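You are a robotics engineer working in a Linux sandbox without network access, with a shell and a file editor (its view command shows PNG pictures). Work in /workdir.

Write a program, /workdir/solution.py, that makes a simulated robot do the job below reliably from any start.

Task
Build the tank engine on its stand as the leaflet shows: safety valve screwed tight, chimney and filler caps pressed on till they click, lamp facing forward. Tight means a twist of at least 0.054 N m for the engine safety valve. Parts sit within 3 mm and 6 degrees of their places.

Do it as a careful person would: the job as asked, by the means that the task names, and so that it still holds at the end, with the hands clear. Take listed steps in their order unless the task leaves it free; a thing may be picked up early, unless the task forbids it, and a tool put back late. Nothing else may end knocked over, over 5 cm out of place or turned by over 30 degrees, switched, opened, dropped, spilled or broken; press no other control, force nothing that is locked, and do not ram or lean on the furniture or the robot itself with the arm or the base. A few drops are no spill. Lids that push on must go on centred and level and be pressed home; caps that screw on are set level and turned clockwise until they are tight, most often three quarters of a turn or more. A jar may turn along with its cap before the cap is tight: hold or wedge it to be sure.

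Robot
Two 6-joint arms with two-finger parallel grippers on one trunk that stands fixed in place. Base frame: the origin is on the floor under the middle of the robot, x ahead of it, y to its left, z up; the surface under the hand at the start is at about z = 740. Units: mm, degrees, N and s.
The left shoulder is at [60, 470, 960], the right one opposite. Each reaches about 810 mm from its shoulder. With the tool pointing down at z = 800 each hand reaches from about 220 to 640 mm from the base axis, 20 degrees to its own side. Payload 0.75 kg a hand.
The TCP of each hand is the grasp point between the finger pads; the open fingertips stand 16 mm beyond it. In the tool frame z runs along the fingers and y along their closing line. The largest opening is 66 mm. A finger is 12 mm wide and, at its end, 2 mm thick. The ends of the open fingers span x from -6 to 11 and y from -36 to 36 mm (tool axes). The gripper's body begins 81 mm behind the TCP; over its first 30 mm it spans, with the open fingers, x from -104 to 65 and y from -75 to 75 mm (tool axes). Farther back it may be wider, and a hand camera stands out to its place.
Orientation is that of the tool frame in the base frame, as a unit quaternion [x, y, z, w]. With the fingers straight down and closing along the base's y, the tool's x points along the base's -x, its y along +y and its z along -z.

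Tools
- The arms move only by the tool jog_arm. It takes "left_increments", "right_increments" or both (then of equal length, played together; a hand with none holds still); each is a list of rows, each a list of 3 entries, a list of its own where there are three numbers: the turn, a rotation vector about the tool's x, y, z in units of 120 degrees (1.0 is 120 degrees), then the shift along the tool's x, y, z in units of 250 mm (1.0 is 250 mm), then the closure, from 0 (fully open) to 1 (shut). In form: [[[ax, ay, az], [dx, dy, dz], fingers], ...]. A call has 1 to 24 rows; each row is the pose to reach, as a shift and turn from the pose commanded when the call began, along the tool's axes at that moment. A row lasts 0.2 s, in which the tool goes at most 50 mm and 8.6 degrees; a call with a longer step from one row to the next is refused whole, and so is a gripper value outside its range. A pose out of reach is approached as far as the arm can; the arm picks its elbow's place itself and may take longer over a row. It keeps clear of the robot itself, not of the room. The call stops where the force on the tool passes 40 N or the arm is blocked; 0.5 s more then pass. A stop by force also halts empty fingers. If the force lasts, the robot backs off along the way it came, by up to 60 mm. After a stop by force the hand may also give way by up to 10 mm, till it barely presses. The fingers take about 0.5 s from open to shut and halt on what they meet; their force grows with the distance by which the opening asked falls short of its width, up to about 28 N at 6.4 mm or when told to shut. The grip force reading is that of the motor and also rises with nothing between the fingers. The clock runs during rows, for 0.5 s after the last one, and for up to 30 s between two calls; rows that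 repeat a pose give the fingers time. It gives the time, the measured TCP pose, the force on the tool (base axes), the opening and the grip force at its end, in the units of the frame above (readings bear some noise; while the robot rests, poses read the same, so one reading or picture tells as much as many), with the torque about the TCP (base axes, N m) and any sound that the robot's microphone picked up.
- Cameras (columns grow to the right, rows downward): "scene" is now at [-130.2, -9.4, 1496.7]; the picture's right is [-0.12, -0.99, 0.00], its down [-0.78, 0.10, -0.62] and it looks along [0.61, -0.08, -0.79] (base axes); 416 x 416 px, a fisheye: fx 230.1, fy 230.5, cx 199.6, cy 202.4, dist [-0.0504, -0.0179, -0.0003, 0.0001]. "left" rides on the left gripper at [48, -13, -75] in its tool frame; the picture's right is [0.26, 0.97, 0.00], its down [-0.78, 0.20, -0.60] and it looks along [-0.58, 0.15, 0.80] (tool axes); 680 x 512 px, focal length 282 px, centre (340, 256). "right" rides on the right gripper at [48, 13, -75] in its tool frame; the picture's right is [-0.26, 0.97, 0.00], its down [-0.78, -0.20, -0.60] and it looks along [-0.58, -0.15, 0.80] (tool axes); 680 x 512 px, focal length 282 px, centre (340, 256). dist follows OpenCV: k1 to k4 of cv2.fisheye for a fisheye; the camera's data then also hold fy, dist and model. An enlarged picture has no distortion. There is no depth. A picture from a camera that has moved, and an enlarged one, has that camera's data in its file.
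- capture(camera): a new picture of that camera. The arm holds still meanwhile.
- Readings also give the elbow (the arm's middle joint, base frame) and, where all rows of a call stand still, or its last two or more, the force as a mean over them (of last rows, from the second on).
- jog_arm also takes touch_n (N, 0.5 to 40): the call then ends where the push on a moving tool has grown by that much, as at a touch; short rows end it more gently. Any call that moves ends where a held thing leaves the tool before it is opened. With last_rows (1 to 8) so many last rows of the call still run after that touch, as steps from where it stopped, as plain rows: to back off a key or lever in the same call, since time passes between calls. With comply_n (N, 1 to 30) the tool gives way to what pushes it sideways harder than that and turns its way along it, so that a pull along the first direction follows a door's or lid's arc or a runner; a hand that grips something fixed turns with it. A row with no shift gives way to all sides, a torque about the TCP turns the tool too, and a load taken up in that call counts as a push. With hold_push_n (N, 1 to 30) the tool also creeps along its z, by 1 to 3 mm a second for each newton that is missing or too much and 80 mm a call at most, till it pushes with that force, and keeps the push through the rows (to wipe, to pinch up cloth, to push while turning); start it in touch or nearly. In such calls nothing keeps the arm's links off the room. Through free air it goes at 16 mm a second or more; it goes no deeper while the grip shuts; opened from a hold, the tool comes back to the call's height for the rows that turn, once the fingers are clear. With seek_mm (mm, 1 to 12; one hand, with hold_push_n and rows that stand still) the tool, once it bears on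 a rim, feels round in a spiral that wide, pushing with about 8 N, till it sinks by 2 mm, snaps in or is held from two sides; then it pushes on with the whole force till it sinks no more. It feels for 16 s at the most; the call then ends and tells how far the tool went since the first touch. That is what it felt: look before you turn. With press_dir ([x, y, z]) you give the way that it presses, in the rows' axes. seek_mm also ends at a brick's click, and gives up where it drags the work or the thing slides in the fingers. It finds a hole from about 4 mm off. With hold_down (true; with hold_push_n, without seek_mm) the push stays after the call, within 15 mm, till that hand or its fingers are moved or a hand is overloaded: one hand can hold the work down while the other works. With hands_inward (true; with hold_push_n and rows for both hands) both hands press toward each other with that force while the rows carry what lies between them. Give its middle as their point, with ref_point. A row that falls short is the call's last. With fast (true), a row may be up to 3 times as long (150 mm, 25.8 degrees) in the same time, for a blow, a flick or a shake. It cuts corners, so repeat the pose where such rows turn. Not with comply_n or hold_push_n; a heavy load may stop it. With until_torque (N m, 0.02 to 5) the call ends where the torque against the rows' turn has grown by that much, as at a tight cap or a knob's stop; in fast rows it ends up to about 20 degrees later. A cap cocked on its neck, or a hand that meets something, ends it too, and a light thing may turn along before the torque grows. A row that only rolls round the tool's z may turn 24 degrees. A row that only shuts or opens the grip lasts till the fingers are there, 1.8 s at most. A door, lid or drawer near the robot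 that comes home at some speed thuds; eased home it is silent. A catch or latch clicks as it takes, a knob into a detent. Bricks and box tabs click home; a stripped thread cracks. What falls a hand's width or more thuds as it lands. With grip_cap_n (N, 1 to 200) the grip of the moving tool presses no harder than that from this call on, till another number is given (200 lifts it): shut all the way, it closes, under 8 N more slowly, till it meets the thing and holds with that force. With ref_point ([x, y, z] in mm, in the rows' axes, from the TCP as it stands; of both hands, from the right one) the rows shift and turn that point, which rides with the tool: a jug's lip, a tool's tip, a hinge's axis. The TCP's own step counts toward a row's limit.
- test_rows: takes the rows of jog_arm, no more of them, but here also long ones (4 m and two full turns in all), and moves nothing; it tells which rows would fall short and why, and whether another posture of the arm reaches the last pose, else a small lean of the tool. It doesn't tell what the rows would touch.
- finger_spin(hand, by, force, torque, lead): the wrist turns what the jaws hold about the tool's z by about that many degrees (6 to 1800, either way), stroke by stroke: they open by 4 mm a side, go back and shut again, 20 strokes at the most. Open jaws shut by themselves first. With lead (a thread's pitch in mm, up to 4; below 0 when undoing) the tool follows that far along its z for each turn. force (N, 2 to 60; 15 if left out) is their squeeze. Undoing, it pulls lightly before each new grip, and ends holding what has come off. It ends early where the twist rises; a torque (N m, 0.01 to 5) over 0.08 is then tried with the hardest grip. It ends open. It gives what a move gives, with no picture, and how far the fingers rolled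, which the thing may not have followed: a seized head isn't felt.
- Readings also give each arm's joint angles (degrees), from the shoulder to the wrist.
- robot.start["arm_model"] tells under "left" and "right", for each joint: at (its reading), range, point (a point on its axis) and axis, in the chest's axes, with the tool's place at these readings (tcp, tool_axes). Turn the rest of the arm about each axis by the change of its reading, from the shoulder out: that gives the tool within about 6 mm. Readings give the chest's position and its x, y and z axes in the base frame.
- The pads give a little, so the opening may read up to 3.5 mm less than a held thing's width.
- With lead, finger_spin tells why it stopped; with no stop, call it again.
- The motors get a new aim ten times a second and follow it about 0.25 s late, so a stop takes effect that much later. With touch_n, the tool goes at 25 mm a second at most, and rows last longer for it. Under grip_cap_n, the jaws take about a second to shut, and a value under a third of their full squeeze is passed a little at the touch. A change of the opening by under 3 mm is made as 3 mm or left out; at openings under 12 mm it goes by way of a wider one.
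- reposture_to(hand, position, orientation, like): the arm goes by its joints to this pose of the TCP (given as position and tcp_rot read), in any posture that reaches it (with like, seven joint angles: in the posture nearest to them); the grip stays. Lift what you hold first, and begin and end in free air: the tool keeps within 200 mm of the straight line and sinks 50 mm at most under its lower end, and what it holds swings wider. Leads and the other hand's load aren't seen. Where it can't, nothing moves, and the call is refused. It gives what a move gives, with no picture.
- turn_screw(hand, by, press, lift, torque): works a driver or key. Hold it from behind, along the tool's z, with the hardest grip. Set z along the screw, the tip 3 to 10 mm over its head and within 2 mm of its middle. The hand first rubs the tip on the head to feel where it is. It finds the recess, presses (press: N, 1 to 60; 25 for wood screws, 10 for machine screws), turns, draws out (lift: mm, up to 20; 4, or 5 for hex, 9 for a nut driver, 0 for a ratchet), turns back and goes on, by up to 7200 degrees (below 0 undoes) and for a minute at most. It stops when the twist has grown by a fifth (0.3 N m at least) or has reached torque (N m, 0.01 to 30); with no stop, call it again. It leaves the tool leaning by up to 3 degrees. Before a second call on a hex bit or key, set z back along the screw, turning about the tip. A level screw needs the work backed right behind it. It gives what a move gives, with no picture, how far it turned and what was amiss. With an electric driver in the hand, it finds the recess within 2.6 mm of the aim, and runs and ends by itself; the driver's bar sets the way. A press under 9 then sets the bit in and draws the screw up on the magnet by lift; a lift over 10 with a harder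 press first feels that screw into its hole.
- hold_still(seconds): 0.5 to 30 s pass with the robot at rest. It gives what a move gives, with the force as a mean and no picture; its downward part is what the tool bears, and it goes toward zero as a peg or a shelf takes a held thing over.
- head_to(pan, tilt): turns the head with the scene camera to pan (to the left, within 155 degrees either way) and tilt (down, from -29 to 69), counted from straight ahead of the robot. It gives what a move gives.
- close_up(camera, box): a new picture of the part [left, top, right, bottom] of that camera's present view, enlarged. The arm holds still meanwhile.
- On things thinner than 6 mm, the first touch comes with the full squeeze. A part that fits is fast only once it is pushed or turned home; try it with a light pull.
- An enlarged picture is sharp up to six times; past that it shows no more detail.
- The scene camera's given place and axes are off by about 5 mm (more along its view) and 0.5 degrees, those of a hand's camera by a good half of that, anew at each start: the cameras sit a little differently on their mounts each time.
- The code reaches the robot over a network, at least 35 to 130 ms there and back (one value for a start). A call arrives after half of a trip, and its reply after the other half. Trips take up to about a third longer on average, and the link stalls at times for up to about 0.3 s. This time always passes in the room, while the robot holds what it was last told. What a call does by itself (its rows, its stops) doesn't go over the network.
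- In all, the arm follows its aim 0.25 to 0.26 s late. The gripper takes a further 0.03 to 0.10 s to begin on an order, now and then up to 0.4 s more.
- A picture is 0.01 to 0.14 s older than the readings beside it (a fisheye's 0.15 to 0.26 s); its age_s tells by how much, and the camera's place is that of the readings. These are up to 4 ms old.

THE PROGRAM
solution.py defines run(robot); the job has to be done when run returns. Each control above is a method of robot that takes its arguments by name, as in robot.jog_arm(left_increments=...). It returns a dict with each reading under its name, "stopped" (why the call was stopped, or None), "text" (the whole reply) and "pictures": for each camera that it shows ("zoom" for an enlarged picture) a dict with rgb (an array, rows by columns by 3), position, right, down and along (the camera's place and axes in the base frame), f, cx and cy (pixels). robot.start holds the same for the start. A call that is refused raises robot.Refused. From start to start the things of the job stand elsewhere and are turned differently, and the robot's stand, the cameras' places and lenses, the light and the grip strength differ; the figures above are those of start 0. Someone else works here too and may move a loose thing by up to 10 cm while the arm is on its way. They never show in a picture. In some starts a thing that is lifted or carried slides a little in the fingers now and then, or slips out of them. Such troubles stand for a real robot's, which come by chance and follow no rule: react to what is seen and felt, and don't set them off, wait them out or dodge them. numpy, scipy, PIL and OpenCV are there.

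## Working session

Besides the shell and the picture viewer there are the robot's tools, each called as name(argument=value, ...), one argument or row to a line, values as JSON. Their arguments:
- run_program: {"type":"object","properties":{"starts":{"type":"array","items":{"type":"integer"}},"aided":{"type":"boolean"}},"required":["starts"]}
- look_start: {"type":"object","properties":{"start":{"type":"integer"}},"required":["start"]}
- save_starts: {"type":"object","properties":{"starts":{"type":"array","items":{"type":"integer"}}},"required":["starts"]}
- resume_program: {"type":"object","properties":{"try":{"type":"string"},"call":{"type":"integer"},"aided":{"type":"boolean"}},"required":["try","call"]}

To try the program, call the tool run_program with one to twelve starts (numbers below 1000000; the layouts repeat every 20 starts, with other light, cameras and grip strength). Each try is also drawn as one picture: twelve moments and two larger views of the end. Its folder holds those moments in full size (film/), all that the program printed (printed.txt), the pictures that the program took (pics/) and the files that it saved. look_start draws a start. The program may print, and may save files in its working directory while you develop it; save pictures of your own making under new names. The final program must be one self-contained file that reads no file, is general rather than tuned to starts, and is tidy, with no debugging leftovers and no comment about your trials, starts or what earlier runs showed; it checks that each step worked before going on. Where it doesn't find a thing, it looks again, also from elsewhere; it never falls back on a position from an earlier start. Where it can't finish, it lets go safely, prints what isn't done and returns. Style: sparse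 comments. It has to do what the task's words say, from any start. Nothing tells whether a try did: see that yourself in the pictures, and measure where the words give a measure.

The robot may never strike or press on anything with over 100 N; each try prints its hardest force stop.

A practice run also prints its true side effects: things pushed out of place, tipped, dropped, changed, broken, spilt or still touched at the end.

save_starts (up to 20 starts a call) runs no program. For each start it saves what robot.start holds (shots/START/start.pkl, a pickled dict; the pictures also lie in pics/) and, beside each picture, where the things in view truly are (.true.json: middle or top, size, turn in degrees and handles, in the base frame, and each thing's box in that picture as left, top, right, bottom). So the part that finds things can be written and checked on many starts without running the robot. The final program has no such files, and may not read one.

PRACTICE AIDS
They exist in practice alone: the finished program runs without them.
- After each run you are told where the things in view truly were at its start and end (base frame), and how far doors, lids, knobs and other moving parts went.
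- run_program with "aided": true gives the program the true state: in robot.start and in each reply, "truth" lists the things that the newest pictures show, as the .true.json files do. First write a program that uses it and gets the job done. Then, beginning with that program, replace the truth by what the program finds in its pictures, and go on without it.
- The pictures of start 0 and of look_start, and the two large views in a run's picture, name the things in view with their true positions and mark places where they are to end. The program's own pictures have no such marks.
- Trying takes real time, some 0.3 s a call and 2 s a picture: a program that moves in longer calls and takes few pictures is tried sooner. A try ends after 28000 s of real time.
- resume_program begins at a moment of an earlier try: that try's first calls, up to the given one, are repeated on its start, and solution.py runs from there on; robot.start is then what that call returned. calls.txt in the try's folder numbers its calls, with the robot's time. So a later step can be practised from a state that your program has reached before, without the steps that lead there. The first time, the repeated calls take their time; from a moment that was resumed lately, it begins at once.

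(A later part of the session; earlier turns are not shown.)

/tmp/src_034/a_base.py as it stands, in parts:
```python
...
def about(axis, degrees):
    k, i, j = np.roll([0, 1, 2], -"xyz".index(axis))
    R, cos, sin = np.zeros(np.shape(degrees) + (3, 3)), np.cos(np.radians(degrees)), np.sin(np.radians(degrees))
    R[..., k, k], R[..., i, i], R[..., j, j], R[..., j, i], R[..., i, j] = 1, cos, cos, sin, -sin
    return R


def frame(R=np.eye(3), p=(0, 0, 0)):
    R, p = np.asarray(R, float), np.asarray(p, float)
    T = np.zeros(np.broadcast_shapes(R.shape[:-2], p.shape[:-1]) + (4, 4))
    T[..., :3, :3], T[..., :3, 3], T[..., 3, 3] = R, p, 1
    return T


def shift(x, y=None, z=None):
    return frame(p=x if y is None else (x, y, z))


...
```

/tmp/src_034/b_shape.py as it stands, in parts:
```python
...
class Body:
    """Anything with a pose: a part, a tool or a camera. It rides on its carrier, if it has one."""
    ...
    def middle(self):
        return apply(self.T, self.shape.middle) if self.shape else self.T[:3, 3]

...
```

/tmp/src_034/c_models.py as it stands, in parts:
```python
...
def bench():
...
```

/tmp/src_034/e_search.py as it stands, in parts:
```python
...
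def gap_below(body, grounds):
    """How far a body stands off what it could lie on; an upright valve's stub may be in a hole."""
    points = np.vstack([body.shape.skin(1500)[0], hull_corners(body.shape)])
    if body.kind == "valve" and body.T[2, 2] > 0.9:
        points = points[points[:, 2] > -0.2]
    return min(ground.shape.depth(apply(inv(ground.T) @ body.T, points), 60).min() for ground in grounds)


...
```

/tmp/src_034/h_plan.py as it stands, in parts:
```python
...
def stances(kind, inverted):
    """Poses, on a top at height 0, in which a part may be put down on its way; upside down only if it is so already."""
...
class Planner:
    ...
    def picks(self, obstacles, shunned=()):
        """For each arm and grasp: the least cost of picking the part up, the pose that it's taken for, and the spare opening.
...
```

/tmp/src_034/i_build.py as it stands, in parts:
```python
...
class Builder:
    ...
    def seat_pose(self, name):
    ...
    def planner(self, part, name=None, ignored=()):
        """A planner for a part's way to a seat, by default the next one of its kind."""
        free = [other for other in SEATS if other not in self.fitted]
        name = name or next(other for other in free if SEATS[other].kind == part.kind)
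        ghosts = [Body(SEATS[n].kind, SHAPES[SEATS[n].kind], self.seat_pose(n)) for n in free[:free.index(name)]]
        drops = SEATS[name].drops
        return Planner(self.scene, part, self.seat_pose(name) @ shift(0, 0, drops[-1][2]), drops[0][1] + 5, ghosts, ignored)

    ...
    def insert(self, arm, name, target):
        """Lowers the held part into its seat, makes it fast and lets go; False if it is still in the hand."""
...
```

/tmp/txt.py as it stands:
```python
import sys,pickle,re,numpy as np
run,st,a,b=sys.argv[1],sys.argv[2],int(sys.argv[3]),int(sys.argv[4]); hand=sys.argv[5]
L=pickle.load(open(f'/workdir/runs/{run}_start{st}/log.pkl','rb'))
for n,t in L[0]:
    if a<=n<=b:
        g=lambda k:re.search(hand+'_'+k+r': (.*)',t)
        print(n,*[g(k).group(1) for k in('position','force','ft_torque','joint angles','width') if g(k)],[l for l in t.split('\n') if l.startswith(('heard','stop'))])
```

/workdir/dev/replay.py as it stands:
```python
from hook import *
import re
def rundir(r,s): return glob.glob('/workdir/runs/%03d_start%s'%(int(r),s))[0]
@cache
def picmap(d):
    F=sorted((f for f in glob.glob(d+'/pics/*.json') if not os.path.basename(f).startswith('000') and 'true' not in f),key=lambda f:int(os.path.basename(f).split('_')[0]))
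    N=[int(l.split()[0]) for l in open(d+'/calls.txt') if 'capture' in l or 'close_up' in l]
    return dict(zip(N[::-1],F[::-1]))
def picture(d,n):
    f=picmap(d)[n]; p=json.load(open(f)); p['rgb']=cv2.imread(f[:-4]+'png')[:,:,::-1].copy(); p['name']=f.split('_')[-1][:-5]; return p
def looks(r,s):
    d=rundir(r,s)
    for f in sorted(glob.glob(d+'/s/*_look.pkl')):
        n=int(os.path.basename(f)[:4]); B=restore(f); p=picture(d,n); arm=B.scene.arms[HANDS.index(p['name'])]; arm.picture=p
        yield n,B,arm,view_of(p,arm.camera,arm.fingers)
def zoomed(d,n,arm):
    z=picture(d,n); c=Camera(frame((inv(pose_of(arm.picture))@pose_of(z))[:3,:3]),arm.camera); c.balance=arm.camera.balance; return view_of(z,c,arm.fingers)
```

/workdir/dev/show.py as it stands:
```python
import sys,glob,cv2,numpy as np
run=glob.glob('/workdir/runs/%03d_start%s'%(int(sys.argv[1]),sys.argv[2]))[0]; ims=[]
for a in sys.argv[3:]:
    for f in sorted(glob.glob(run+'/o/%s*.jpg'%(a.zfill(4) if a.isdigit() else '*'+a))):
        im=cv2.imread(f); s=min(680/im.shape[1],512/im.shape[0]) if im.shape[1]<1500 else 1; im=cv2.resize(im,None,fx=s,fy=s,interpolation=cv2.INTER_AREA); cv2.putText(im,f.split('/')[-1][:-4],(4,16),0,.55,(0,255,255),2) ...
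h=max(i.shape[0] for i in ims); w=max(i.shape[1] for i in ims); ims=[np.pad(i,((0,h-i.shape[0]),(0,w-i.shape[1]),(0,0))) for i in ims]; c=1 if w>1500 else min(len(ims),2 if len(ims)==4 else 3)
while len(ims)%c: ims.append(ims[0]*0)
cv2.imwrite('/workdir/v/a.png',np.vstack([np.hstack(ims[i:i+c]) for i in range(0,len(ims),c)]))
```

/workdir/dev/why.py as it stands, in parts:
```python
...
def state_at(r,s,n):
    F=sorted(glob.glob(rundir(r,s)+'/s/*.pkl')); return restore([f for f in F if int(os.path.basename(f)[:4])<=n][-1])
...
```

```bash
cd /workdir; cat src/e_search.py | sed -n 1,330p | grep -n "def \|^[A-Z]" ; grep -n -A28 "^def set_down\|^def gap_below\|^def polish" src/e_search.py src/d_vision.py | cut -d- -f3- | head -110
```

```text
6:HALF_TURN = about("z", 180)
9:def sphere(count):
15:SIGHTS = sphere(90)
19:def hull_corners(shape):
24:def centre_of_mass(shape):
30:def rests(shape):
44:def faces_in_sight(shape, count=64):
63:    def __init__(self, view, bodies, step):
73:    def add(self, body):
88:    def score(self, shape, R, middles):
102:    def seeds(self, shape, level, allowed, count):
115:    def poses_near(self, shape, seed, level, count=3000):
136:    def distinct(R, scores, count, apart):
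144:def gap_below(body, grounds):
152:def set_down(body, eye, grounds):
159:def alike(kind, A, B, distance, turn):
165:def misturn(kind, A, B):
170:def nearest_twin(kind, T, near):
177:def symmetries(kind, steps):
184:def look_alikes(body):
197:def likelihood(body, others):
208:def spin(views, body, others, span, step):
218:def polish(view, body, others, grounds):
237:def ranked(found):
246:def search(canvas, kind, others, grounds, level, allowed, seeds=5):
263:def mosaic(tiles, camera, f, low, high):
279:def find_bench(view, level):
311:def balance_by_board(view, bench, others):
320:def find_leaflet(canvas, bench):
src/e_search.py:144:def gap_below(body, grounds):
    """How far a body stands off what it could lie on; an upright valve's stub may be in a hole."""
    points = np.vstack([body.shape.skin(1500)[0], hull_corners(body.shape)])
    if body.kind == "valve" and body.T[2, 2] > 0.9:
        points = points[points[:, 2] > -0.2]
    return min(ground.shape.depth(apply(inv(ground.T) @ body.T, points), 60).min() for ground in grounds)


src/e_search.py:152:def set_down(body, eye, grounds):
    """Slides a body along the line of sight till it touches the ground."""
    ray = unit(body.middle - eye)
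    for _ in range(4):
        body.T = shift(ray * np.clip(gap_below(body, grounds) / -ray[2], -25, 25)) @ body.T


def alike(kind, A, B, distance, turn):
    """Whether two poses of a part are near each other, but for its symmetry."""
    middle = SHAPES[kind].middle
    return norm(apply(A, middle) - apply(B, middle)) < distance and norm(misturn(kind, A, B)) < turn


def misturn(kind, A, B):
    """The least turn from pose A to one that looks like B."""
    return rotvec(nearest_twin(kind, B, A)[:3, :3] @ A[:3, :3].T)


def nearest_twin(kind, T, near):
    """Of the poses of a part that its symmetry makes the same as T, the one most like near."""
    twins = T @ symmetries(kind, 360)
    return twins[np.argmax(np.sum(twins[:, :3, :3] * near[:3, :3], (1, 2)))]


@cache
def symmetries(kind, steps):
    spins = np.arange(steps) * 360 / steps
    if kind == "wheelset":
        return frame(np.vstack([about("y", spins), HALF_TURN @ about("y", spins)]))

src/e_search.py:218:def polish(view, body, others, grounds):
    """Fits a part to a view, lying flat on any grounds if it nearly does; returns the evidence for it, and the part."""
    for reaches in ((0.07 * body.shape.radius + 2.5, 2.5), (2, 1.2)):
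        ups = rests(body.shape)[0][:, 2] @ body.T[:3, :3].T
        up = ups[np.argmax(ups[:, 2])]
        flat = bool(grounds) and angle(up, UP) < (12 if reaches[0] > 2 else 3)
        if flat:
            body.T = turned(body.T, swing(up, UP), body.middle)
        if grounds:
            set_down(body, view.eye, grounds)
        across = swing(UP, unit(body.middle - view.eye))
        fit([view], [body], {body: block_diag(leeway([4, 4, 1], 1, across)[:3, :3], np.diag([9, 9, 64]) * (1 if flat else 3))},
            others, reaches, 120)
        if body.kind == "lamp":
            spin([view], body, others, *((180, 20) if reaches[0] > 2 else (16, 4)))
    found = evidence([view], body, others)
    return found._replace(total=found.total + min(abs(found.total), 150) * likelihood(body, others)), body


def ranked(found):
    """The distinct ones of some finds, the likeliest first."""
    best = []
    for proof, body in sorted(found, key=lambda f: -f[0].total):
        if not any(alike(body.kind, body.T, other.T, 5, 15) for _, other in best):
            best.append((proof, body))
    return best


def search(canvas, kind, others, grounds, level, allowed, seeds=5):
```

```bash
cd /workdir; cat > /tmp/behind.py <<'E'
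import sys; sys.path.insert(0,'/workdir/dev')
from why import *
rng=np.random.default_rng(int(sys.argv[2]))
for s in sys.argv[1].split(','):
    B=state_at('34',s,60); S=B.scene; S.loose[:]=[]
    gh={n:Body(SEATS[n].kind,SHAPES[SEATS[n].kind],B.seat_pose(n)) for n in SEATS}
    names=list(SEATS); R=[]
    for it in range(40):
        kind=rng.choice(['chimney','valve','cap','lamp','sand dome','toolbox','gas tank'])
        st=stances(kind,False); st=st[rng.integers(len(st))]
        while True:
            p=np.array([rng.uniform(-220,220),rng.uniform(-190,-60),0]); 
            part=Body(kind,SHAPES[kind],S.bench.T@shift(p)@frame(about('z',rng.uniform(0,360)))@st)
            if part.middle[0]<665: break
        if gap_below(part,[S.bench])>0.5: part.T=shift(0,0,-9)@part.T
        if gap_below(part,[S.bench])<-0.5: continue
        S.loose[:]=[part]; P=B.planner(part)
        c=[P.picks(P.obstacles+[gh[n] for n in names[:k] if SEATS[n].kind!=kind])[0].min() for k in (0,2,3,16)]
        R.append(c)
    R=np.array(R); print(s,S.bench.T[:3,3].round(),len(R),'inf',np.isinf(R).sum(0),'>12',(R>12).sum(0),'>7',(R>7).sum(0),flush=True)
E
(timeout 500 python3 /tmp/behind.py 44,45 1 > /tmp/b1.txt 2>&1 & timeout 500 python3 /tmp/behind.py 49,54 2 > /tmp/b2.txt 2>&1; wait); cat /tmp/b1.txt /tmp/b2.txt
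```

```text
44 [ 482. -131.  748.] 38 inf [ 1  1  5 12] >12 [ 2  3 10 14] >7 [ 6  9 15 18]
45 [484.  76. 750.] 40 inf [ 5  5  8 11] >12 [ 5  6  9 13] >7 [ 7  8 11 17]
49 [526. -86. 750.] 40 inf [ 4  4  9 13] >12 [ 5  8 14 17] >7 [ 9 11 17 23]
54 [ 532. -179.  749.] 37 inf [ 2  3  9 20] >12 [ 3  4 13 20] >7 [ 6  8 17 23]
```

```bash
cd /workdir; awk '$1>=960 && $1<=1045' runs/034_start56/trace.txt | grep -v follow | cut -c1-200; python3 /tmp/txt.py 034 56 966 975 right;  python3 /tmp/txt.py 034 56 966 975 left
```

```text
960 1460s   exam cap True m 0.76 sh 1.00 [-0.1, -0.1, -3.9, 0.3, -0.1, 0.4] up 1.00 riv [] truth-me [5.0, -2.9, -0.9] t0 y-86.0
966 1473s    settle [[-0.3, -0.1, -0.2]] calls 6
971 1478s     creep [0.1, -0.4, 1.7] [-0.0, -0.5, 0.2] F 8
972 1480s    ! jog_arm ['heard: snap']
973 1481s    press True [0.3, 0.1, 0.1] calls 2
975 1484s    look right [-0.8, -0.5, -0.7, -0.0, 0.1, -0.2]
981 1498s NOT SEATED right filler cap m 0.73 [0.7, -0.2, 1.4] [-0.2, 0.3, -0.4] hd 14 views 2 truth-me [107.0, 180.6, -100.2] t0 y-40.0 cpu 155 wall 2553
984 1503s   exam cap True m 0.71 sh 0.96 [0.3, 0.7, 0.1, -0.2, -0.4, -0.5] up 1.00 riv [] truth-me [4.9, -3.4, -0.3] t0 y-87.0
986 1507s    settle [[-0.5, 0.2, 6.0]] calls 2
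990 1511s     creep [0.5, -0.2, 1.0] [-0.4, 0.1, 0.2] F 16
996 1520s    press False [8.5, -2.8, 12.9] calls 6
998 1522s    look left [0.2, 0.4, 0.8, -0.1, -0.0, -0.0]
1005 1534s   exam cap True m 0.68 sh 0.95 [-2.0, -0.6, -2.7, 0.6, 0.3, 0.4] up 1.00 riv [] truth-me [6.6, -1.9, -0.2] t0 y-86.0
1005 1534s NOT SEATED right filler cap m 0.68 [-0.8, 1.3, 1.6] [-0.3, -0.2, -0.2] hd 16 views 3 truth-me [6.6, -1.9, -0.2] t0 y-86.0 cpu 157 wall 2621
1008 1539s   exam cap True m 0.67 sh 1.00 [-0.2, 0.7, 0.1, 0.2, -0.5, 0.5] up 1.00 riv [] truth-me [5.4, -3.4, -0.3] t0 y-86.0
1012 1548s    settle [[0.3, 0.5, 1.7]] calls 4
1013 1549s     creep [0.5, -0.1, 0.8] [-0.1, -0.1, 0.2] F 10
1018 1556s    ! jog_arm ['stopped in row 5 (right hand): the force on the tool passed its limit at 40 N (the readings are from after the stop); the commanded pose is now the measured one']
1018 1556s >>> right filler cap: the right arm stopped: stopped in row 5 (right hand): the force on the tool passed its limit at 40 N (the readings are from after the stop); the commanded pose is now 
1026 1572s   exam cap True m 0.69 sh 1.00 [0.1, -0.1, -0.3, -0.1, -0.4, 0.2] up 1.00 riv [] truth-me [5.1, -2.9, -0.0] t0 y-86.0
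1030 1580s    settle [[-0.1, 0.2, 1.5]] calls 4
1032 1582s     creep [0.4, -1.0, 0.8] [-0.1, -0.1, -0.1] F 5
1038 1591s    press False [-4.5, -1.2, 1.0] calls 6
1041 1593s SEATED right filler cap m 0.69 [0.4, 0.1, -0.0] [-0.3, 0.2, -0.3] hd 17 views 1 truth-me [5.9, -2.8, 0.6] t0 y-87.0 cpu 160 wall 2724
1041 1593s FITTED right filler cap
1041 1593s  plan cap left cost 3.43 final tilts 35 35 w 15.00 7.8s
1045 1608s   exam cap True m 0.86 sh 1.00 [0.1, 0.3, 0.9, 0.2, 0.0, 0.2] up 1.00 riv [] truth-me [6.1, -3.7, -1.0] t0 y-40.0
966 [560.8, -41.7, 879.8] [14.4, 11.2, -1.2] [-0.18, 0.12, 0.02] [37.2, 61.9, 0.0, 25.1, 11.4, 73.8, 163.4] 0.0 []
967 [560.6, -42.4, 873.6] [15.9, 13.0, 0.1] [-0.13, 0.16, 0.0] [37.2, 61.6, 0.0, 26.9, 11.5, 72.4, 163.2] 0.0 []
968 [560.3, -42.8, 873.5] [15.4, 12.0, -0.1] [-0.19, 0.14, 0.03] [37.2, 60.7, 0.0, 28.6, 11.5, 71.3, 163.0] 0.0 []
969 [560.2, -42.8, 873.7] [10.1, 8.3, -0.9] [-0.17, 0.11, 0.0] [37.2, 60.7, 0.0, 28.7, 11.6, 71.3, 162.9] 0.0 []
970 [560.5, -42.6, 874.0] [13.9, 11.0, 0.2] [-0.12, 0.14, 0.02] [37.2, 60.7, 0.0, 28.7, 11.6, 71.2, 162.9] 0.0 []
971 [560.7, -42.2, 874.2] [6.2, 4.7, -1.1] [-0.09, 0.07, 0.05] [37.2, 60.6, 0.0, 28.8, 11.6, 71.1, 162.9] 0.0 []
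972 [559.0, -43.3, 872.5] [3.9, 2.4, 9.9] [-0.12, 0.13, 0.05] [37.2, 60.7, 0.0, 28.7, 11.7, 71.6, 162.9] 0.0 ['heard: snap']
973 [561.0, -42.2, 874.3] [6.1, 5.3, -0.1] [-0.15, 0.19, 0.06] [37.1, 60.6, 0.0, 28.9, 11.8, 70.8, 162.8] 0.0 []
974 [557.7, -45.4, 933.9] [-7.4, -6.1, -2.9] [0.12, -0.15, -0.01] [37.1, 57.6, 0.0, 23.7, 11.4, 77.6, 164.2] 0.0 []
966 [337.3, 540.6, 1032.8] [1.1, 0.1, 0.0] [-0.01, -0.01, 0.01] [-14.2, -13.7, 0.0, 110.0, 0.0, 83.4, -14.3] 26.0 []
967 [337.3, 540.6, 1032.8] [1.5, 0.0, -0.5] [0.0, -0.03, 0.0] [-14.2, -13.7, 0.0, 110.0, 0.0, 83.4, -14.3] 26.0 []
968 [337.3, 540.6, 1032.9] [0.9, 0.3, 0.0] [0.01, 0.0, 0.01] [-14.2, -13.7, 0.0, 110.0, 0.0, 83.4, -14.3] 26.0 []
969 [337.3, 540.6, 1032.9] [0.6, 0.5, -0.6] [-0.01, 0.0, 0.0] [-14.2, -13.7, 0.0, 110.0, 0.0, 83.4, -14.3] 26.0 []
970 [337.3, 540.6, 1032.9] [1.3, 0.6, 0.0] [0.05, 0.01, -0.02] [-14.2, -13.7, 0.0, 110.0, 0.0, 83.4, -14.3] 26.0 []
971 [337.3, 540.6, 1032.9] [0.8, 0.4, 0.1] [0.02, -0.01, 0.04] [-14.2, -13.7, 0.0, 110.0, 0.0, 83.4, -14.3] 26.0 []
972 [337.3, 540.6, 1033.0] [0.3, -0.2, -0.1] [-0.01, -0.01, 0.02] [-14.2, -13.8, 0.0, 110.0, 0.0, 83.4, -14.3] 26.0 ['heard: snap']
973 [337.2, 540.6, 1033.0] [0.6, -0.1, -0.3] [0.01, -0.04, 0.01] [-14.2, -13.8, 0.0, 110.0, 0.0, 83.4, -14.3] 26.0 []
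974 [337.2, 540.6, 1033.1] [0.8, 0.7, 0.1] [0.0, 0.01, 0.04] [-14.2, -13.8, 0.0, 110.0, 0.0, 83.4, -14.3] 26.0 []
```

```bash
cd /workdir; ls runs/034_start56; awk '$1>=1045 && $1<=1085' runs/034_start56/trace.txt | grep -v follow | cut -c1-200; grep -E "SEATED.*(cap|chimney)|press" runs/034_start*/trace.txt | sed 's/runs.034_start//; s/.trace.txt//' | cut -c1-150
```

```text
calls.txt
film
film.png
log.pkl
o
pics
printed.txt
s
solution.py
trace.txt
watchdog.txt
1045 1608s   exam cap True m 0.86 sh 1.00 [0.1, 0.3, 0.9, 0.2, 0.0, 0.2] up 1.00 riv [] truth-me [6.1, -3.7, -1.0] t0 y-40.0
1051 1618s    settle [[-0.4, -0.0, 1.4]] calls 6
1052 1619s     creep [-0.2, -0.1, 0.5] [-0.1, 0.2, 0.0] F 12
1053 1620s     grip 0.00 w 13.80 f 28.20 [0.9, 0.6, 0.4]
1055 1622s    look left [-0.2, -0.7, -0.5, 0.1, -0.1, 0.0]
1056 1622s   load cap True m 0.80 sh 1.00 [-0.3, -0.0, 0.2, 0.1, 0.1, -0.0] w 13.80 truth-me [5.9, -3.3, -0.5] t0 y-40.0
1056 1622s  plan cap left cost 0.87 final tilts 35 35 w 13.80 8.3s
1059 1635s   load cap True m 0.71 sh 1.00 [0.1, -0.0, -0.1, 0.0, -0.1, 0.0] w 13.80 truth-me [4.8, -3.0, -0.3] t1 y-47.0
1063 1641s    settle [[-0.3, -0.4, 0.8], [-0.3, -0.4, 0.8]] calls 4
1065 1643s     creep [-0.3, 0.6, -1.4] [0.0, 0.1, 0.0] F 8
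1066 1644s    ! jog_arm ['heard: snap']
1066 1644s     grip 23.80 w 23.80 f 0.00 [-0.3, -1.0, -0.2]
1074 1658s SEATED left filler cap m 0.70 [0.5, 0.4, 1.2] [0.5, -1.0, 0.0] hd 157 views 2 truth-me [5.3, -2.2, -0.1] t0 y-47.0 cpu 178 wall 2833
1074 1658s FITTED left filler cap
1074 1658s  plan chimney right cost 9.89 stage [ 395. -323.  761.] tilts 5 3 w 15.50 2.4s
1078 1667s   exam chimney True m 0.84 sh 1.00 [-0.1, -1.2, 0.4, -0.1, -0.6, 0.3] up 0.04 riv [] truth-me [2.7, -2.8, -1.7] t87 y-96.0
1080 1670s    settle [[-0.3, 0.2, -0.5]] calls 2
1081 1671s     creep [-2.6, 0.3, -3.8] [0.0, 0.4, 0.1] F 13
1082 1672s     grip 0.00 w 14.60 f 28.60 [0.4, 0.7, -0.0]
1085 1674s   load chimney True m 0.76 sh 0.98 [0.3, 0.0, 0.2, 0.1, -0.4, -0.0] w 14.60 truth-me [3.7, -2.4, -2.0] t88 y-95.0
1085 1674s  plan chimney right cost 8.92 stage [ 395. -323.  761.] tilts 5 3 w 14.60 2.3s
41:958 1621s    press False [-1.5, 0.1, -0.4] calls 6
41:993 1683s    press True [4.5, -1.1, 2.0] calls 6
41:996 1686s SEATED right filler cap m 0.70 [-0.2, -0.6, -0.7] [-0.1, 0.3, -0.2] hd 15 views 1 truth-me [-2.8, -4.8, 1.9] t0 y33.0 cpu 170 wall 2909
41:1023 1750s    press True [0.9, -0.2, -1.7] calls 2
41:1030 1757s SEATED left filler cap m 0.74 [0.3, -0.6, 0.4] [-0.4, -1.1, -0.3] hd -165 views 2  cpu 188 wall 3040
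41:1058 1799s    press True [0.1, -0.4, -2.9] calls 3
41:1062 1802s SEATED chimney m 0.76 [-0.0, -1.1, 0.7] [-1.5, -0.5, -0.3] hd -157 views 1  cpu 191 wall 3120
43:934 1570s    press True [-0.7, 0.5, -1.2] calls 3
43:937 1572s SEATED right filler cap m 0.70 [0.0, 0.3, 0.4] [-0.1, 0.3, -0.3] hd -68 views 1  cpu 125 wall 2763
43:982 1667s    press True [0.0, 0.3, -1.5] calls 3
43:985 1669s SEATED left filler cap m 0.80 [0.1, -0.0, 0.1] [0.1, 0.0, 0.2] hd -150 views 1  cpu 142 wall 2913
43:1038 1769s    press True [0.3, -0.6, -1.2] calls 4
43:1042 1772s SEATED chimney m 0.72 [-1.2, 0.2, 1.2] [0.3, 1.4, 0.0] hd 83 views 1 truth-me [-2.1, 2.7, -0.5] t0 y-84.0 cpu 152 wall 3083
44:866 1459s    press True [3.6, 2.2, 3.1] calls 2
44:869 1461s SEATED right filler cap m 0.73 [0.2, 0.2, 0.4] [-0.2, 0.1, 0.3] hd 15 views 1 truth-me [-2.3, 0.9, 0.4] t0 y74.0 cpu 179 wall 2613
44:922 1599s    press True [1.7, 1.0, -1.5] calls 2
44:925 1601s SEATED left filler cap m 0.74 [-0.2, 0.1, -0.4] [0.2, 0.1, -0.4] hd -157 views 1  cpu 237 wall 2866
45:776 1307s    press True [2.9, -1.2, 0.6] calls 2
45:780 1310s SEATED right filler cap m 0.71 [-0.4, 0.4, 0.4] [-0.2, -0.1, -0.3] hd -0 views 1 truth-me [-3.4, -5.8, -0.8] t0 y-162.0 cpu 155 wall 2274
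45:817 1385s    press True [2.9, -1.9, 1.2] calls 3
45:820 1387s SEATED left filler cap m 0.74 [-0.5, -0.5, 0.4] [0.2, -0.2, 0.4] hd 171 views 1 truth-me [-4.5, -5.8, -0.4] t0 y109.0 cpu 179 wall 2405
47:925 1771s    press True [-0.6, 0.2, -1.1] calls 2
47:928 1773s SEATED right filler cap m 0.71 [-0.1, 0.3, 0.5] [-0.1, -0.1, 0.4] hd 105 views 1 truth-me [-0.2, 6.0, -0.0] t0 y-148.0 cpu 117 wall 3262
47:955 1836s    press True [-0.1, -0.3, -3.3] calls 3
47:959 1839s SEATED left filler cap m 0.75 [-0.4, -0.0, 0.2] [-0.2, -0.1, -0.3] hd -142 views 1 truth-me [-0.5, 6.5, -0.6] t0 y117.0 cpu 134 wall 3395
47:986 1882s    press True [-1.7, -0.5, -13.0] calls 4
47:990 1886s SEATED chimney m 0.76 [0.2, -0.7, 0.3] [-1.8, -0.9, -0.4] hd -151 views 1 truth-me [-1.0, 5.9, -0.4] t0 y-140.0 cpu 136 wall 3488
50:904 1516s    press True [-1.2, 0.8, -1.3] calls 2
50:907 1518s SEATED right filler cap m 0.73 [0.3, -0.1, 0.2] [-0.0, 0.3, -0.1] hd 106 views 1  cpu 142 wall 2690
50:949 1613s    press True [1.4, -2.4, 2.0] calls 2
50:952 1615s SEATED left filler cap m 0.78 [-0.4, -0.3, 0.2] [-0.3, -0.1, 0.1] hd -165 views 1  cpu 173 wall 2851
50:983 1658s    press True [0.3, -0.5, -5.1] calls 3
50:990 1665s SEATED chimney m 0.69 [-1.1, -0.4, 0.4] [-0.9, -0.4, 0.4] hd 114 views 2  cpu 179 wall 2939
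52:810 1397s    press True [5.7, -3.1, 4.7] calls 6
52:813 1399s SEATED right filler cap m 0.72 [-0.7, 0.3, 0.5] [-0.1, 0.2, -0.4] hd 105 views 1 truth-me [-4.0, -2.0, 0.3] t0 y-62.0 cpu 113 wall 2592
52:854 1484s    press True [2.7, -1.5, -1.3] calls 4
52:857 1486s SEATED left filler cap m 0.78 [-0.1, -0.4, 0.1] [-0.1, -0.2, 0.3] hd -143 views 1 truth-me [-4.5, -1.8, 0.9] t0 y-41.0 cpu 131 wall 2729
52:883 1527s    press True [0.1, -0.1, -1.1] calls 3
52:887 1530s SEATED chimney m 0.77 [-0.3, -0.7, 0.3] [-1.5, -0.9, 0.3] hd -152 views 1 truth-me [-3.9, -2.2, 0.4] t0 y-164.0 cpu 133 wall 2810
53:1031 1846s    press True [-0.7, -0.0, -1.0] calls 3
53:1035 1850s SEATED right filler cap m 0.71 [0.1, 0.4, 0.6] [-0.4, 0.1, -0.1] hd 0 views 1  cpu 251 wall 3180
53:1072 1936s    press True [-0.4, 0.2, -1.1] calls 2
53:1075 1938s SEATED left filler cap m 0.76 [0.3, -0.4, 0.3] [0.1, 0.2, 0.3] hd -149 views 1  cpu 278 wall 3347
53:1097 1969s    press True [-0.3, -0.3, -1.3] calls 4
53:1101 1973s SEATED chimney m 0.77 [-0.4, 0.1, 1.3] [0.4, 0.4, 0.4] hd 52 views 1  cpu 281 wall 3416
54:897 1542s    press True [4.6, 2.1, 2.5] calls 2
54:900 1544s SEATED right filler cap m 0.72 [0.5, 0.4, 0.7] [-0.1, 0.2, 0.1] hd 17 views 1 truth-me [-2.0, -1.4, -0.7] t0 y102.0 cpu 197 wall 2707
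54:934 1615s    press True [0.7, 0.4, -1.4] calls 2
54:937 1617s SEATED left filler cap m 0.78 [0.1, 0.4, 1.0] [2.0, -0.1, 0.3] hd 143 views 1  cpu 221 wall 2830
54:963 1656s    press True [-0.1, -1.0, -3.2] calls 3
54:967 1659s SEATED chimney m 0.74 [-0.9, -0.5, 0.6] [-1.4, 0.6, 0.4] hd 153 views 1 truth-me [-2.1, -1.3, -0.4] t0 y165.0 cpu 224 wall 2902
56:973 1481s    press True [0.3, 0.1, 0.1] calls 2
56:981 1498s NOT SEATED right filler cap m 0.73 [0.7, -0.2, 1.4] [-0.2, 0.3, -0.4] hd 14 views 2 truth-me [107.0, 180.6, -100.2] t0 y-40.0 cpu 155 wal
56:996 1520s    press False [8.5, -2.8, 12.9] calls 6
56:1005 1534s NOT SEATED right filler cap m 0.68 [-0.8, 1.3, 1.6] [-0.3, -0.2, -0.2] hd 16 views 3 truth-me [6.6, -1.9, -0.2] t0 y-86.0 cpu 157 wall 2
56:1038 1591s    press False [-4.5, -1.2, 1.0] calls 6
56:1041 1593s SEATED right filler cap m 0.69 [0.4, 0.1, -0.0] [-0.3, 0.2, -0.3] hd 17 views 1 truth-me [5.9, -2.8, 0.6] t0 y-87.0 cpu 160 wall 2724
56:1074 1658s SEATED left filler cap m 0.70 [0.5, 0.4, 1.2] [0.5, -1.0, 0.0] hd 157 views 2 truth-me [5.3, -2.2, -0.1] t0 y-47.0 cpu 178 wall 2833
56:1118 1722s    press True [0.3, -0.4, -3.9] calls 2
56:1122 1726s SEATED chimney m 0.72 [-0.3, -0.6, 0.3] [-1.2, -0.5, 0.2] hd -155 views 1 truth-me [5.6, -2.4, -0.5] t0 y-97.0 cpu 185 wall 2944
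57:1025 1695s    press True [-5.7, -0.8, -1.0] calls 6
57:1028 1698s SEATED right filler cap m 0.69 [0.3, 0.3, 0.4] [-0.3, -0.0, 0.3] hd 23 views 1  cpu 208 wall 3084
57:1062 1768s    press True [1.4, 0.8, -1.0] calls 3
57:1065 1771s SEATED left filler cap m 0.81 [0.5, -0.6, 0.4] [0.0, 0.0, -0.4] hd 179 views 1  cpu 226 wall 3214
57:1095 1817s    press True [-0.8, -0.7, -2.9] calls 4
57:1099 1820s SEATED chimney m 0.78 [-0.5, -1.1, 0.4] [-1.7, -0.8, -0.4] hd -167 views 1  cpu 228 wall 3314
```

```bash
cd /workdir; awk '$1>=930 && $1<=996' runs/034_start41/trace.txt | grep -v follow | cut -c1-170; for h in right left; do python3 /tmp/txt.py 034 41 950 950 $h; done
```

```text
932 1579s   load cap True m 0.75 sh 1.00 [0.1, -0.0, 0.1, -0.1, 0.1, -0.0] w 13.90 truth-me [-3.1, -4.7, 1.8] t5 y37.0
940 1592s    settle [[0.6, -1.4, -3.5], [0.6, -1.4, -3.5]] calls 8
942 1594s     creep [-0.2, -0.2, -0.1] [0.1, 0.4, 0.0] F 21
943 1595s     grip 17.90 w 17.90 f 0.00 [0.2, -0.4, -0.1]
947 1601s   exam cap True m 0.69 sh 1.00 [-1.1, -0.2, -3.1, 0.3, -0.7, -0.4] up 1.00 riv [] truth-me [-1.7, -5.0, 0.6] t0 y37.0
951 1611s    settle [[-0.4, -0.1, -5.0]] calls 4
952 1612s     creep [-0.7, -0.7, 0.8] [-0.1, 0.2, 0.1] F 3
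958 1621s    press False [-1.5, 0.1, -0.4] calls 6
959 1624s >>> right filler cap: the right filler cap didn't click
962 1630s   exam cap True m 0.75 sh 0.77 [0.2, 0.2, -0.1, 0.3, -0.3, 0.2] up 1.00 riv [] truth-me [-1.9, -5.5, 0.7] t0 y37.0
968 1640s    settle [[0.2, -0.3, 0.7]] calls 6
971 1643s     creep [-0.4, 0.6, 0.9] [0.1, -0.1, -0.2] F 20
975 1650s    ! jog_arm ['stopped in row 5 (right hand): the force on the tool passed its limit at 40 N (the readings are from after the stop); the commanded pose is now t
975 1650s >>> right filler cap: the right arm stopped: stopped in row 5 (right hand): the force on the tool passed its limit at 40 N (the readings are from after the stop
983 1666s   exam cap True m 0.68 sh 1.00 [-0.2, -0.1, -0.4, -0.2, -0.4, -0.4] up 1.00 riv [] truth-me [-2.5, -5.4, 1.1] t0 y33.0
987 1674s    settle [[-0.2, -0.5, 6.5]] calls 4
987 1674s     creep [0.2, 0.5, 0.5] [-0.1, 0.2, 0.2] F 13
992 1681s    ! jog_arm ['heard: snap']
993 1683s    press True [4.5, -1.1, 2.0] calls 6
996 1686s SEATED right filler cap m 0.70 [-0.2, -0.6, -0.7] [-0.1, 0.3, -0.2] hd 15 views 1 truth-me [-2.8, -4.8, 1.9] t0 y33.0 cpu 170 wall 2909
996 1686s FITTED right filler cap
996 1686s  plan cap right cost 2.65 final tilts 15 15 w 15.00 8.6s
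950 [566.7, -40.1, 911.7] [11.9, 9.4, 0.1] [-0.07, 0.17, 0.04] [36.8, 60.6, 0.0, 22.3, 12.1, 75.0, 12.6] 0.0 []
950 [336.1, 539.8, 1031.9] [0.1, 0.2, 0.2] [-0.01, 0.02, 0.01] [-14.3, -13.8, 0.0, 110.3, 0.1, 83.5, -14.2] 57.0 []
```

```bash
cd /workdir; awk '$1>=975 && $1<=1028' runs/034_start57/trace.txt | grep -v follow | cut -c1-170;  awk '$1>=785 && $1<=812' runs/034_start52/trace.txt | grep -v follow | cut -c1-170; for h in right left; do python3 /tmp/txt.py 034 57 1018 1018 $h;  python3 /tmp/txt.py 034 52 803 803 $h; done
```

```text
977 1624s   exam cap True m 0.69 sh 0.88 [-0.3, -0.3, -4.2, 0.4, -0.3, -0.2] up 1.00 riv [] 
979 1630s    settle [[0.4, 0.1, 4.9]] calls 2
981 1631s     creep [0.9, 0.6, 0.4] [-0.1, 0.1, -0.1] F 14
986 1638s    ! jog_arm ['stopped in row 4 (right hand): the force on the tool passed its limit at 40 N (the readings are from after the stop); the commanded pose is now t
986 1638s >>> right filler cap: the right arm stopped: stopped in row 4 (right hand): the force on the tool passed its limit at 40 N (the readings are from after the stop
991 1645s   exam cap True m 0.67 sh 0.99 [0.4, 0.1, -0.1, 0.6, -0.7, -0.3] up 1.00 riv [] 
999 1658s    settle [[1.0, 0.5, 1.3]] calls 8
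1004 1662s     creep [1.4, -0.4, 1.4] [0.4, -0.5, 0.1] F 13
1009 1670s    ! jog_arm ['stopped in row 5 (right hand): the force on the tool passed its limit at 40 N (the readings are from after the stop); the commanded pose is now 
1009 1670s >>> right filler cap: the right arm stopped: stopped in row 5 (right hand): the force on the tool passed its limit at 40 N (the readings are from after the sto
1014 1677s   exam cap True m 0.68 sh 1.00 [-0.4, 0.5, -0.0, 0.1, -0.3, 0.1] up 1.00 riv [] 
1018 1684s    settle [[-0.5, 0.0, 4.4]] calls 4
1019 1685s     creep [0.3, -0.2, 0.8] [0.1, -0.0, -0.3] F 19
1025 1695s    ! jog_arm ['heard: snap']
1025 1695s    press True [-5.7, -0.8, -1.0] calls 6
1028 1698s SEATED right filler cap m 0.69 [0.3, 0.3, 0.4] [-0.3, -0.0, 0.3] hd 23 views 1  cpu 208 wall 3084
1028 1698s FITTED right filler cap
1028 1698s  plan cap right cost 4.61 final tilts 29 60 w 15.00 8.0s
787 1364s    settle [[0.2, -0.6, -0.2], [0.2, -0.6, -0.2]] calls 8
789 1366s     creep [-0.7, -0.6, 0.8] [-0.2, 0.1, -0.2] F 5
790 1367s     grip 19.80 w 19.70 f 0.00 [-0.1, 0.0, -1.0]
794 1372s   exam cap True m 0.70 sh 1.00 [-0.9, -0.4, -3.9, -0.0, -0.0, -0.4] up 1.00 riv [] truth-me [-4.5, -1.4, -0.8] t0 y-62.0
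802 1386s    settle [[-0.1, -0.5, 0.5]] calls 8
804 1388s     creep [-0.9, 0.1, -0.5] [0.1, 0.0, -0.1] F 4
809 1395s    ! jog_arm ['heard: snap']
810 1397s    press True [5.7, -3.1, 4.7] calls 6
1018 [567.3, -37.3, 873.5] [16.1, 13.2, -0.4] [-0.17, 0.17, 0.02] [38.9, 60.2, 0.0, 29.8, 5.6, 67.5, 42.9] 0.0 ['stops so far: 2, the hardest at 40 N']
803 [336.4, -541.0, 1031.9] [1.3, -0.6, -0.2] [0.01, 0.01, 0.0] [-14.5, -13.8, 0.0, 110.3, 0.1, 83.3, -14.7] 33.3 []
1018 [337.4, 540.9, 1032.1] [0.0, -0.4, -0.4] [-0.02, -0.01, -0.01] [-14.5, -13.2, 0.0, 109.7, 0.2, 83.9, -14.3] 30.4 ['stops so far: 2, the hardest at 40 N']
803 [564.5, 69.3, 868.5] [3.3, -1.9, 3.1] [0.17, 0.14, -0.03] [37.7, 49.9, 0.0, 51.1, 2.9, 54.7, 70.1] 0.0 []
```

```bash
cd /workdir; python3 /tmp/txt.py 034 41 951 958 right; python3 /tmp/txt.py 034 41 970 975 right;  python3 /tmp/txt.py 034 41 987 993 right; echo; python3 /tmp/txt.py 034 57 980 986 right;  python3 /tmp/txt.py 034 57 1003 1009 right; python3 /tmp/txt.py 034 57 1018 1025 right; echo; python3 /tmp/txt.py 034 52 803 810 left; python3 dev/show.py 034 41 947 962 983 996
```

```text
951 [569.1, -41.2, 886.8] [1.7, 2.3, 1.8] [-0.2, 0.12, 0.03] [36.5, 61.6, 0.0, 24.9, 12.5, 72.1, 12.1] 0.0 []
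952 [568.2, -41.9, 875.5] [-1.5, -0.1, 2.8] [-0.16, 0.09, 0.02] [36.5, 61.8, 0.0, 26.6, 12.7, 70.8, 11.9] 0.0 []
953 [567.3, -42.6, 874.2] [1.0, -0.4, 12.1] [0.0, 0.08, -0.02] [36.5, 61.8, 0.0, 26.8, 12.8, 71.0, 11.9] 0.0 []
954 [567.2, -42.7, 874.1] [11.0, 7.6, 18.4] [-0.16, 0.15, 0.02] [36.5, 61.5, 0.0, 27.4, 12.8, 70.6, 11.8] 0.0 []
955 [567.6, -42.5, 874.0] [-8.7, -6.8, 13.0] [0.05, -0.04, -0.04] [36.5, 61.5, 0.0, 27.5, 12.9, 70.4, 11.8] 0.0 []
956 [566.1, -42.4, 873.8] [18.4, 10.8, 32.4] [-0.21, 0.16, 0.02] [36.5, 61.1, 0.0, 28.3, 13.0, 70.2, 11.7] 0.0 []
957 [567.2, -42.0, 873.9] [-9.5, -8.4, 16.5] [0.03, -0.13, -0.02] [36.5, 62.2, 0.0, 26.1, 12.8, 71.4, 11.7] 0.0 []
958 [566.8, -41.8, 875.1] [-9.2, -8.4, 4.8] [0.15, -0.11, -0.05] [36.5, 61.8, 0.0, 26.6, 12.9, 71.1, 11.8] 0.0 []
970 [566.2, -39.6, 874.0] [14.4, 11.6, 0.9] [-0.08, 0.19, 0.01] [40.5, 59.5, 0.0, 30.9, -0.5, 67.3, 29.4] 0.0 []
971 [566.0, -39.7, 873.9] [14.7, 13.1, 0.3] [-0.11, 0.16, 0.0] [40.5, 59.1, 0.0, 31.7, -0.5, 66.7, 29.4] 0.0 []
972 [565.7, -39.2, 873.5] [-6.2, -3.6, 0.7] [0.07, -0.19, -0.05] [40.6, 58.9, 0.0, 32.2, -0.6, 66.3, 29.2] 0.0 []
973 [561.5, -39.3, 872.8] [5.8, 4.5, 18.4] [-0.06, -0.02, -0.05] [40.7, 58.6, 0.0, 32.8, -0.4, 66.9, 29.2] 0.0 []
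974 [561.3, -39.0, 872.8] [-7.1, -8.3, 15.0] [0.12, -0.11, 0.02] [40.8, 58.6, 0.0, 32.7, -0.4, 66.9, 29.2] 0.0 []
975 [559.9, -39.2, 872.9] [-4.7, -3.5, 0.2] [-0.03, 0.06, -0.03] [40.9, 58.1, 0.0, 33.8, -0.6, 66.4, 29.3] 0.2 ['stops so far: 1, the hardest at 40 N', 'stopped in row 5 (right hand): the force on the tool passed its limit at 40 N (the readings are from after the stop); the commanded pose is now the measured one']
987 [338.7, -539.8, 1029.6] [3.3, 0.1, 0.0] [-0.03, -0.07, 0.0] [-14.1, -13.0, 0.0, 110.0, 0.1, 83.3, -14.2] 0.0 ['stops so far: 1, the hardest at 40 N']
988 [338.6, -539.8, 1029.6] [3.4, -0.7, -0.7] [-0.04, -0.08, -0.01] [-14.1, -13.0, 0.0, 110.0, 0.1, 83.3, -14.2] 0.0 ['stops so far: 1, the hardest at 40 N']
989 [338.6, -539.8, 1029.7] [2.5, -0.4, -0.2] [-0.07, -0.05, -0.01] [-14.1, -13.0, 0.0, 110.0, 0.1, 83.3, -14.2] 0.0 ['stops so far: 1, the hardest at 40 N']
990 [338.8, -539.8, 1029.7] [2.5, -0.8, -0.7] [-0.05, -0.05, -0.01] [-14.1, -13.0, 0.0, 110.0, 0.1, 83.4, -14.2] 0.0 ['stops so far: 1, the hardest at 40 N']
991 [338.7, -539.8, 1029.8] [2.7, -0.2, -0.3] [-0.02, -0.03, -0.01] [-14.1, -13.1, 0.0, 110.0, 0.1, 83.4, -14.2] 0.0 ['stops so far: 1, the hardest at 40 N']
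992 [338.7, -539.8, 1029.9] [2.8, -0.6, -0.1] [-0.04, -0.03, 0.05] [-14.1, -13.1, 0.0, 110.0, 0.1, 83.4, -14.2] 0.0 ['heard: snap', 'stops so far: 1, the hardest at 40 N']
993 [338.6, -539.8, 1030.0] [2.3, -0.8, -0.8] [-0.07, -0.02, -0.01] [-14.1, -13.1, 0.0, 110.0, 0.1, 83.4, -14.2] 0.0 ['stops so far: 1, the hardest at 40 N']

980 [565.7, -32.8, 873.0] [-7.5, -6.2, 1.6] [0.1, -0.08, 0.0] [41.7, 64.2, 0.0, 21.7, -3.0, 72.6, 30.9] 0.0 []
981 [566.2, -32.5, 872.5] [8.1, 7.0, 8.3] [-0.08, 0.23, 0.01] [41.7, 63.9, 0.0, 22.4, -3.0, 71.9, 31.0] 0.0 []
982 [566.9, -32.3, 873.5] [-11.2, -10.0, 1.2] [0.13, -0.15, 0.05] [41.7, 64.1, 0.0, 21.9, -3.1, 72.2, 31.1] 0.0 []
983 [564.0, -32.6, 871.7] [-1.4, -1.5, 21.2] [0.23, -0.18, 0.02] [41.8, 63.9, 0.0, 22.4, -2.9, 72.5, 31.1] 0.0 []
984 [562.1, -32.5, 872.1] [-0.1, -0.6, 20.7] [0.17, -0.07, -0.04] [41.9, 63.9, 0.0, 22.3, -2.8, 73.0, 31.1] 0.0 []
985 [559.9, -32.4, 871.8] [-6.3, -6.4, 23.3] [0.2, -0.13, -0.01] [41.9, 63.0, 0.0, 24.0, -2.4, 72.3, 31.1] 0.0 []
986 [557.2, -30.5, 875.4] [-10.9, -9.0, -1.1] [0.08, -0.07, 0.04] [42.2, 62.1, 0.0, 25.3, -2.5, 71.9, 31.2] 0.0 ['stops so far: 1, the hardest at 40 N', 'stopped in row 4 (right hand): the force on the tool passed its limit at 40 N (the readings are from after the stop); the commanded pose is now the measured one']
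1003 [566.2, -35.8, 873.7] [3.7, 2.9, -2.3] [-0.1, 0.05, -0.01] [40.6, 58.7, 0.0, 32.9, 0.2, 64.9, 34.9] 0.0 ['stops so far: 1, the hardest at 40 N']
1004 [566.8, -35.5, 873.8] [9.2, 9.1, 0.1] [-0.18, 0.1, 0.03] [40.6, 58.7, 0.0, 32.8, 0.2, 64.7, 34.9] 0.0 ['stops so far: 1, the hardest at 40 N']
1005 [566.5, -35.4, 872.5] [3.2, 2.1, 5.4] [-0.04, 0.14, 0.0] [40.6, 58.6, 0.0, 33.4, 0.2, 64.3, 34.9] 0.0 ['stops so far: 1, the hardest at 40 N']
1006 [565.6, -36.0, 871.7] [-8.6, -8.6, 11.4] [0.17, -0.15, -0.03] [40.6, 58.9, 0.0, 32.8, 0.1, 65.1, 35.1] 0.0 ['stops so far: 1, the hardest at 40 N']
1007 [562.7, -36.0, 871.5] [18.1, 12.7, 30.0] [-0.08, 0.27, -0.03] [40.7, 58.1, 0.0, 34.3, 0.4, 64.5, 35.0] 0.0 ['stops so far: 1, the hardest at 40 N']
1008 [563.1, -35.6, 871.8] [-0.9, -2.4, 14.8] [-0.09, 0.26, -0.02] [40.7, 58.1, 0.0, 34.2, 0.3, 64.4, 35.1] 0.0 ['stops so far: 1, the hardest at 40 N']
1009 [565.7, -35.9, 874.5] [-12.1, -10.4, -0.9] [0.14, -0.12, -0.01] [40.7, 57.7, 0.0, 34.9, -0.1, 63.5, 35.3] 0.0 ['stops so far: 2, the hardest at 40 N', 'stopped in row 5 (right hand): the force on the tool passed its limit at 40 N (the readings are from after the stop); the commanded pose is now the measured one']
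1018 [567.3, -37.3, 873.5] [16.1, 13.2, -0.4] [-0.17, 0.17, 0.02] [38.9, 60.2, 0.0, 29.8, 5.6, 67.5, 42.9] 0.0 ['stops so far: 2, the hardest at 40 N']
1019 [567.0, -37.5, 871.8] [14.8, 12.0, -0.5] [-0.17, 0.12, -0.02] [38.9, 59.8, 0.0, 31.0, 5.6, 66.6, 42.8] 0.0 ['stops so far: 2, the hardest at 40 N']
1020 [566.7, -37.7, 871.4] [-8.9, -6.9, -1.2] [0.1, -0.17, 0.01] [38.9, 59.3, 0.0, 32.1, 5.6, 65.8, 42.8] 0.0 ['stops so far: 2, the hardest at 40 N']
1021 [563.5, -38.7, 870.4] [-7.6, -7.2, 15.7] [0.31, -0.09, 0.0] [39.0, 59.5, 0.0, 31.6, 5.9, 67.1, 42.8] 0.0 ['stops so far: 2, the hardest at 40 N']
1022 [562.5, -38.3, 870.1] [20.6, 14.7, 30.8] [-0.12, 0.38, 0.07] [39.0, 59.4, 0.0, 31.9, 6.0, 67.1, 42.8] 0.0 ['stops so far: 2, the hardest at 40 N']
1023 [563.7, -38.2, 870.3] [-4.2, -4.8, 13.5] [0.14, 0.03, 0.01] [39.0, 58.9, 0.0, 32.9, 5.9, 66.0, 42.8] 0.0 ['stops so far: 2, the hardest at 40 N']
1024 [561.4, -38.5, 870.1] [-4.0, -5.7, 27.1] [0.35, -0.14, -0.03] [39.0, 59.2, 0.0, 32.2, 6.1, 67.1, 42.7] 0.0 ['stops so far: 2, the hardest at 40 N']
1025 [561.7, -38.2, 870.6] [-4.1, -4.0, 3.9] [0.15, -0.03, 0.0] [39.1, 59.5, 0.0, 31.5, 5.9, 67.6, 42.8] 0.0 ['heard: snap', 'stops so far: 2, the hardest at 40 N']

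803 [564.5, 69.3, 868.5] [3.3, -1.9, 3.1] [0.17, 0.14, -0.03] [37.7, 49.9, 0.0, 51.1, 2.9, 54.7, 70.1] 0.0 []
804 [564.5, 69.2, 865.9] [0.1, 0.8, 3.5] [0.11, 0.09, 0.01] [37.8, 50.1, 0.0, 51.2, 2.9, 54.6, 70.1] 0.0 []
805 [564.2, 68.7, 864.6] [1.9, -0.4, 12.9] [-0.05, 0.01, 0.02] [37.7, 50.3, 0.0, 51.0, 3.2, 54.6, 69.7] 0.0 []
806 [564.2, 68.9, 864.3] [-2.1, 3.5, 15.5] [-0.35, -0.14, 0.02] [37.7, 50.3, 0.0, 51.1, 3.2, 54.7, 69.9] 0.0 []
807 [563.9, 69.2, 864.3] [8.0, -3.8, 21.5] [-0.38, -0.1, 0.06] [37.7, 50.2, 0.0, 51.2, 3.1, 54.7, 70.0] 0.0 []
808 [563.9, 69.2, 864.2] [10.3, -5.4, 23.8] [-0.13, 0.12, 0.04] [37.7, 50.2, 0.0, 51.2, 3.1, 54.7, 70.0] 0.0 []
809 [564.9, 69.0, 863.7] [12.7, -5.4, 25.9] [-0.17, 0.24, 0.0] [37.7, 50.2, 0.0, 51.5, 3.1, 54.0, 70.1] 0.0 ['heard: snap']
810 [569.8, 66.2, 870.4] [-6.4, 6.1, -1.1] [0.03, 0.1, 0.0] [37.7, 50.3, 0.0, 50.3, 2.7, 53.7, 70.2] 0.0 []
```

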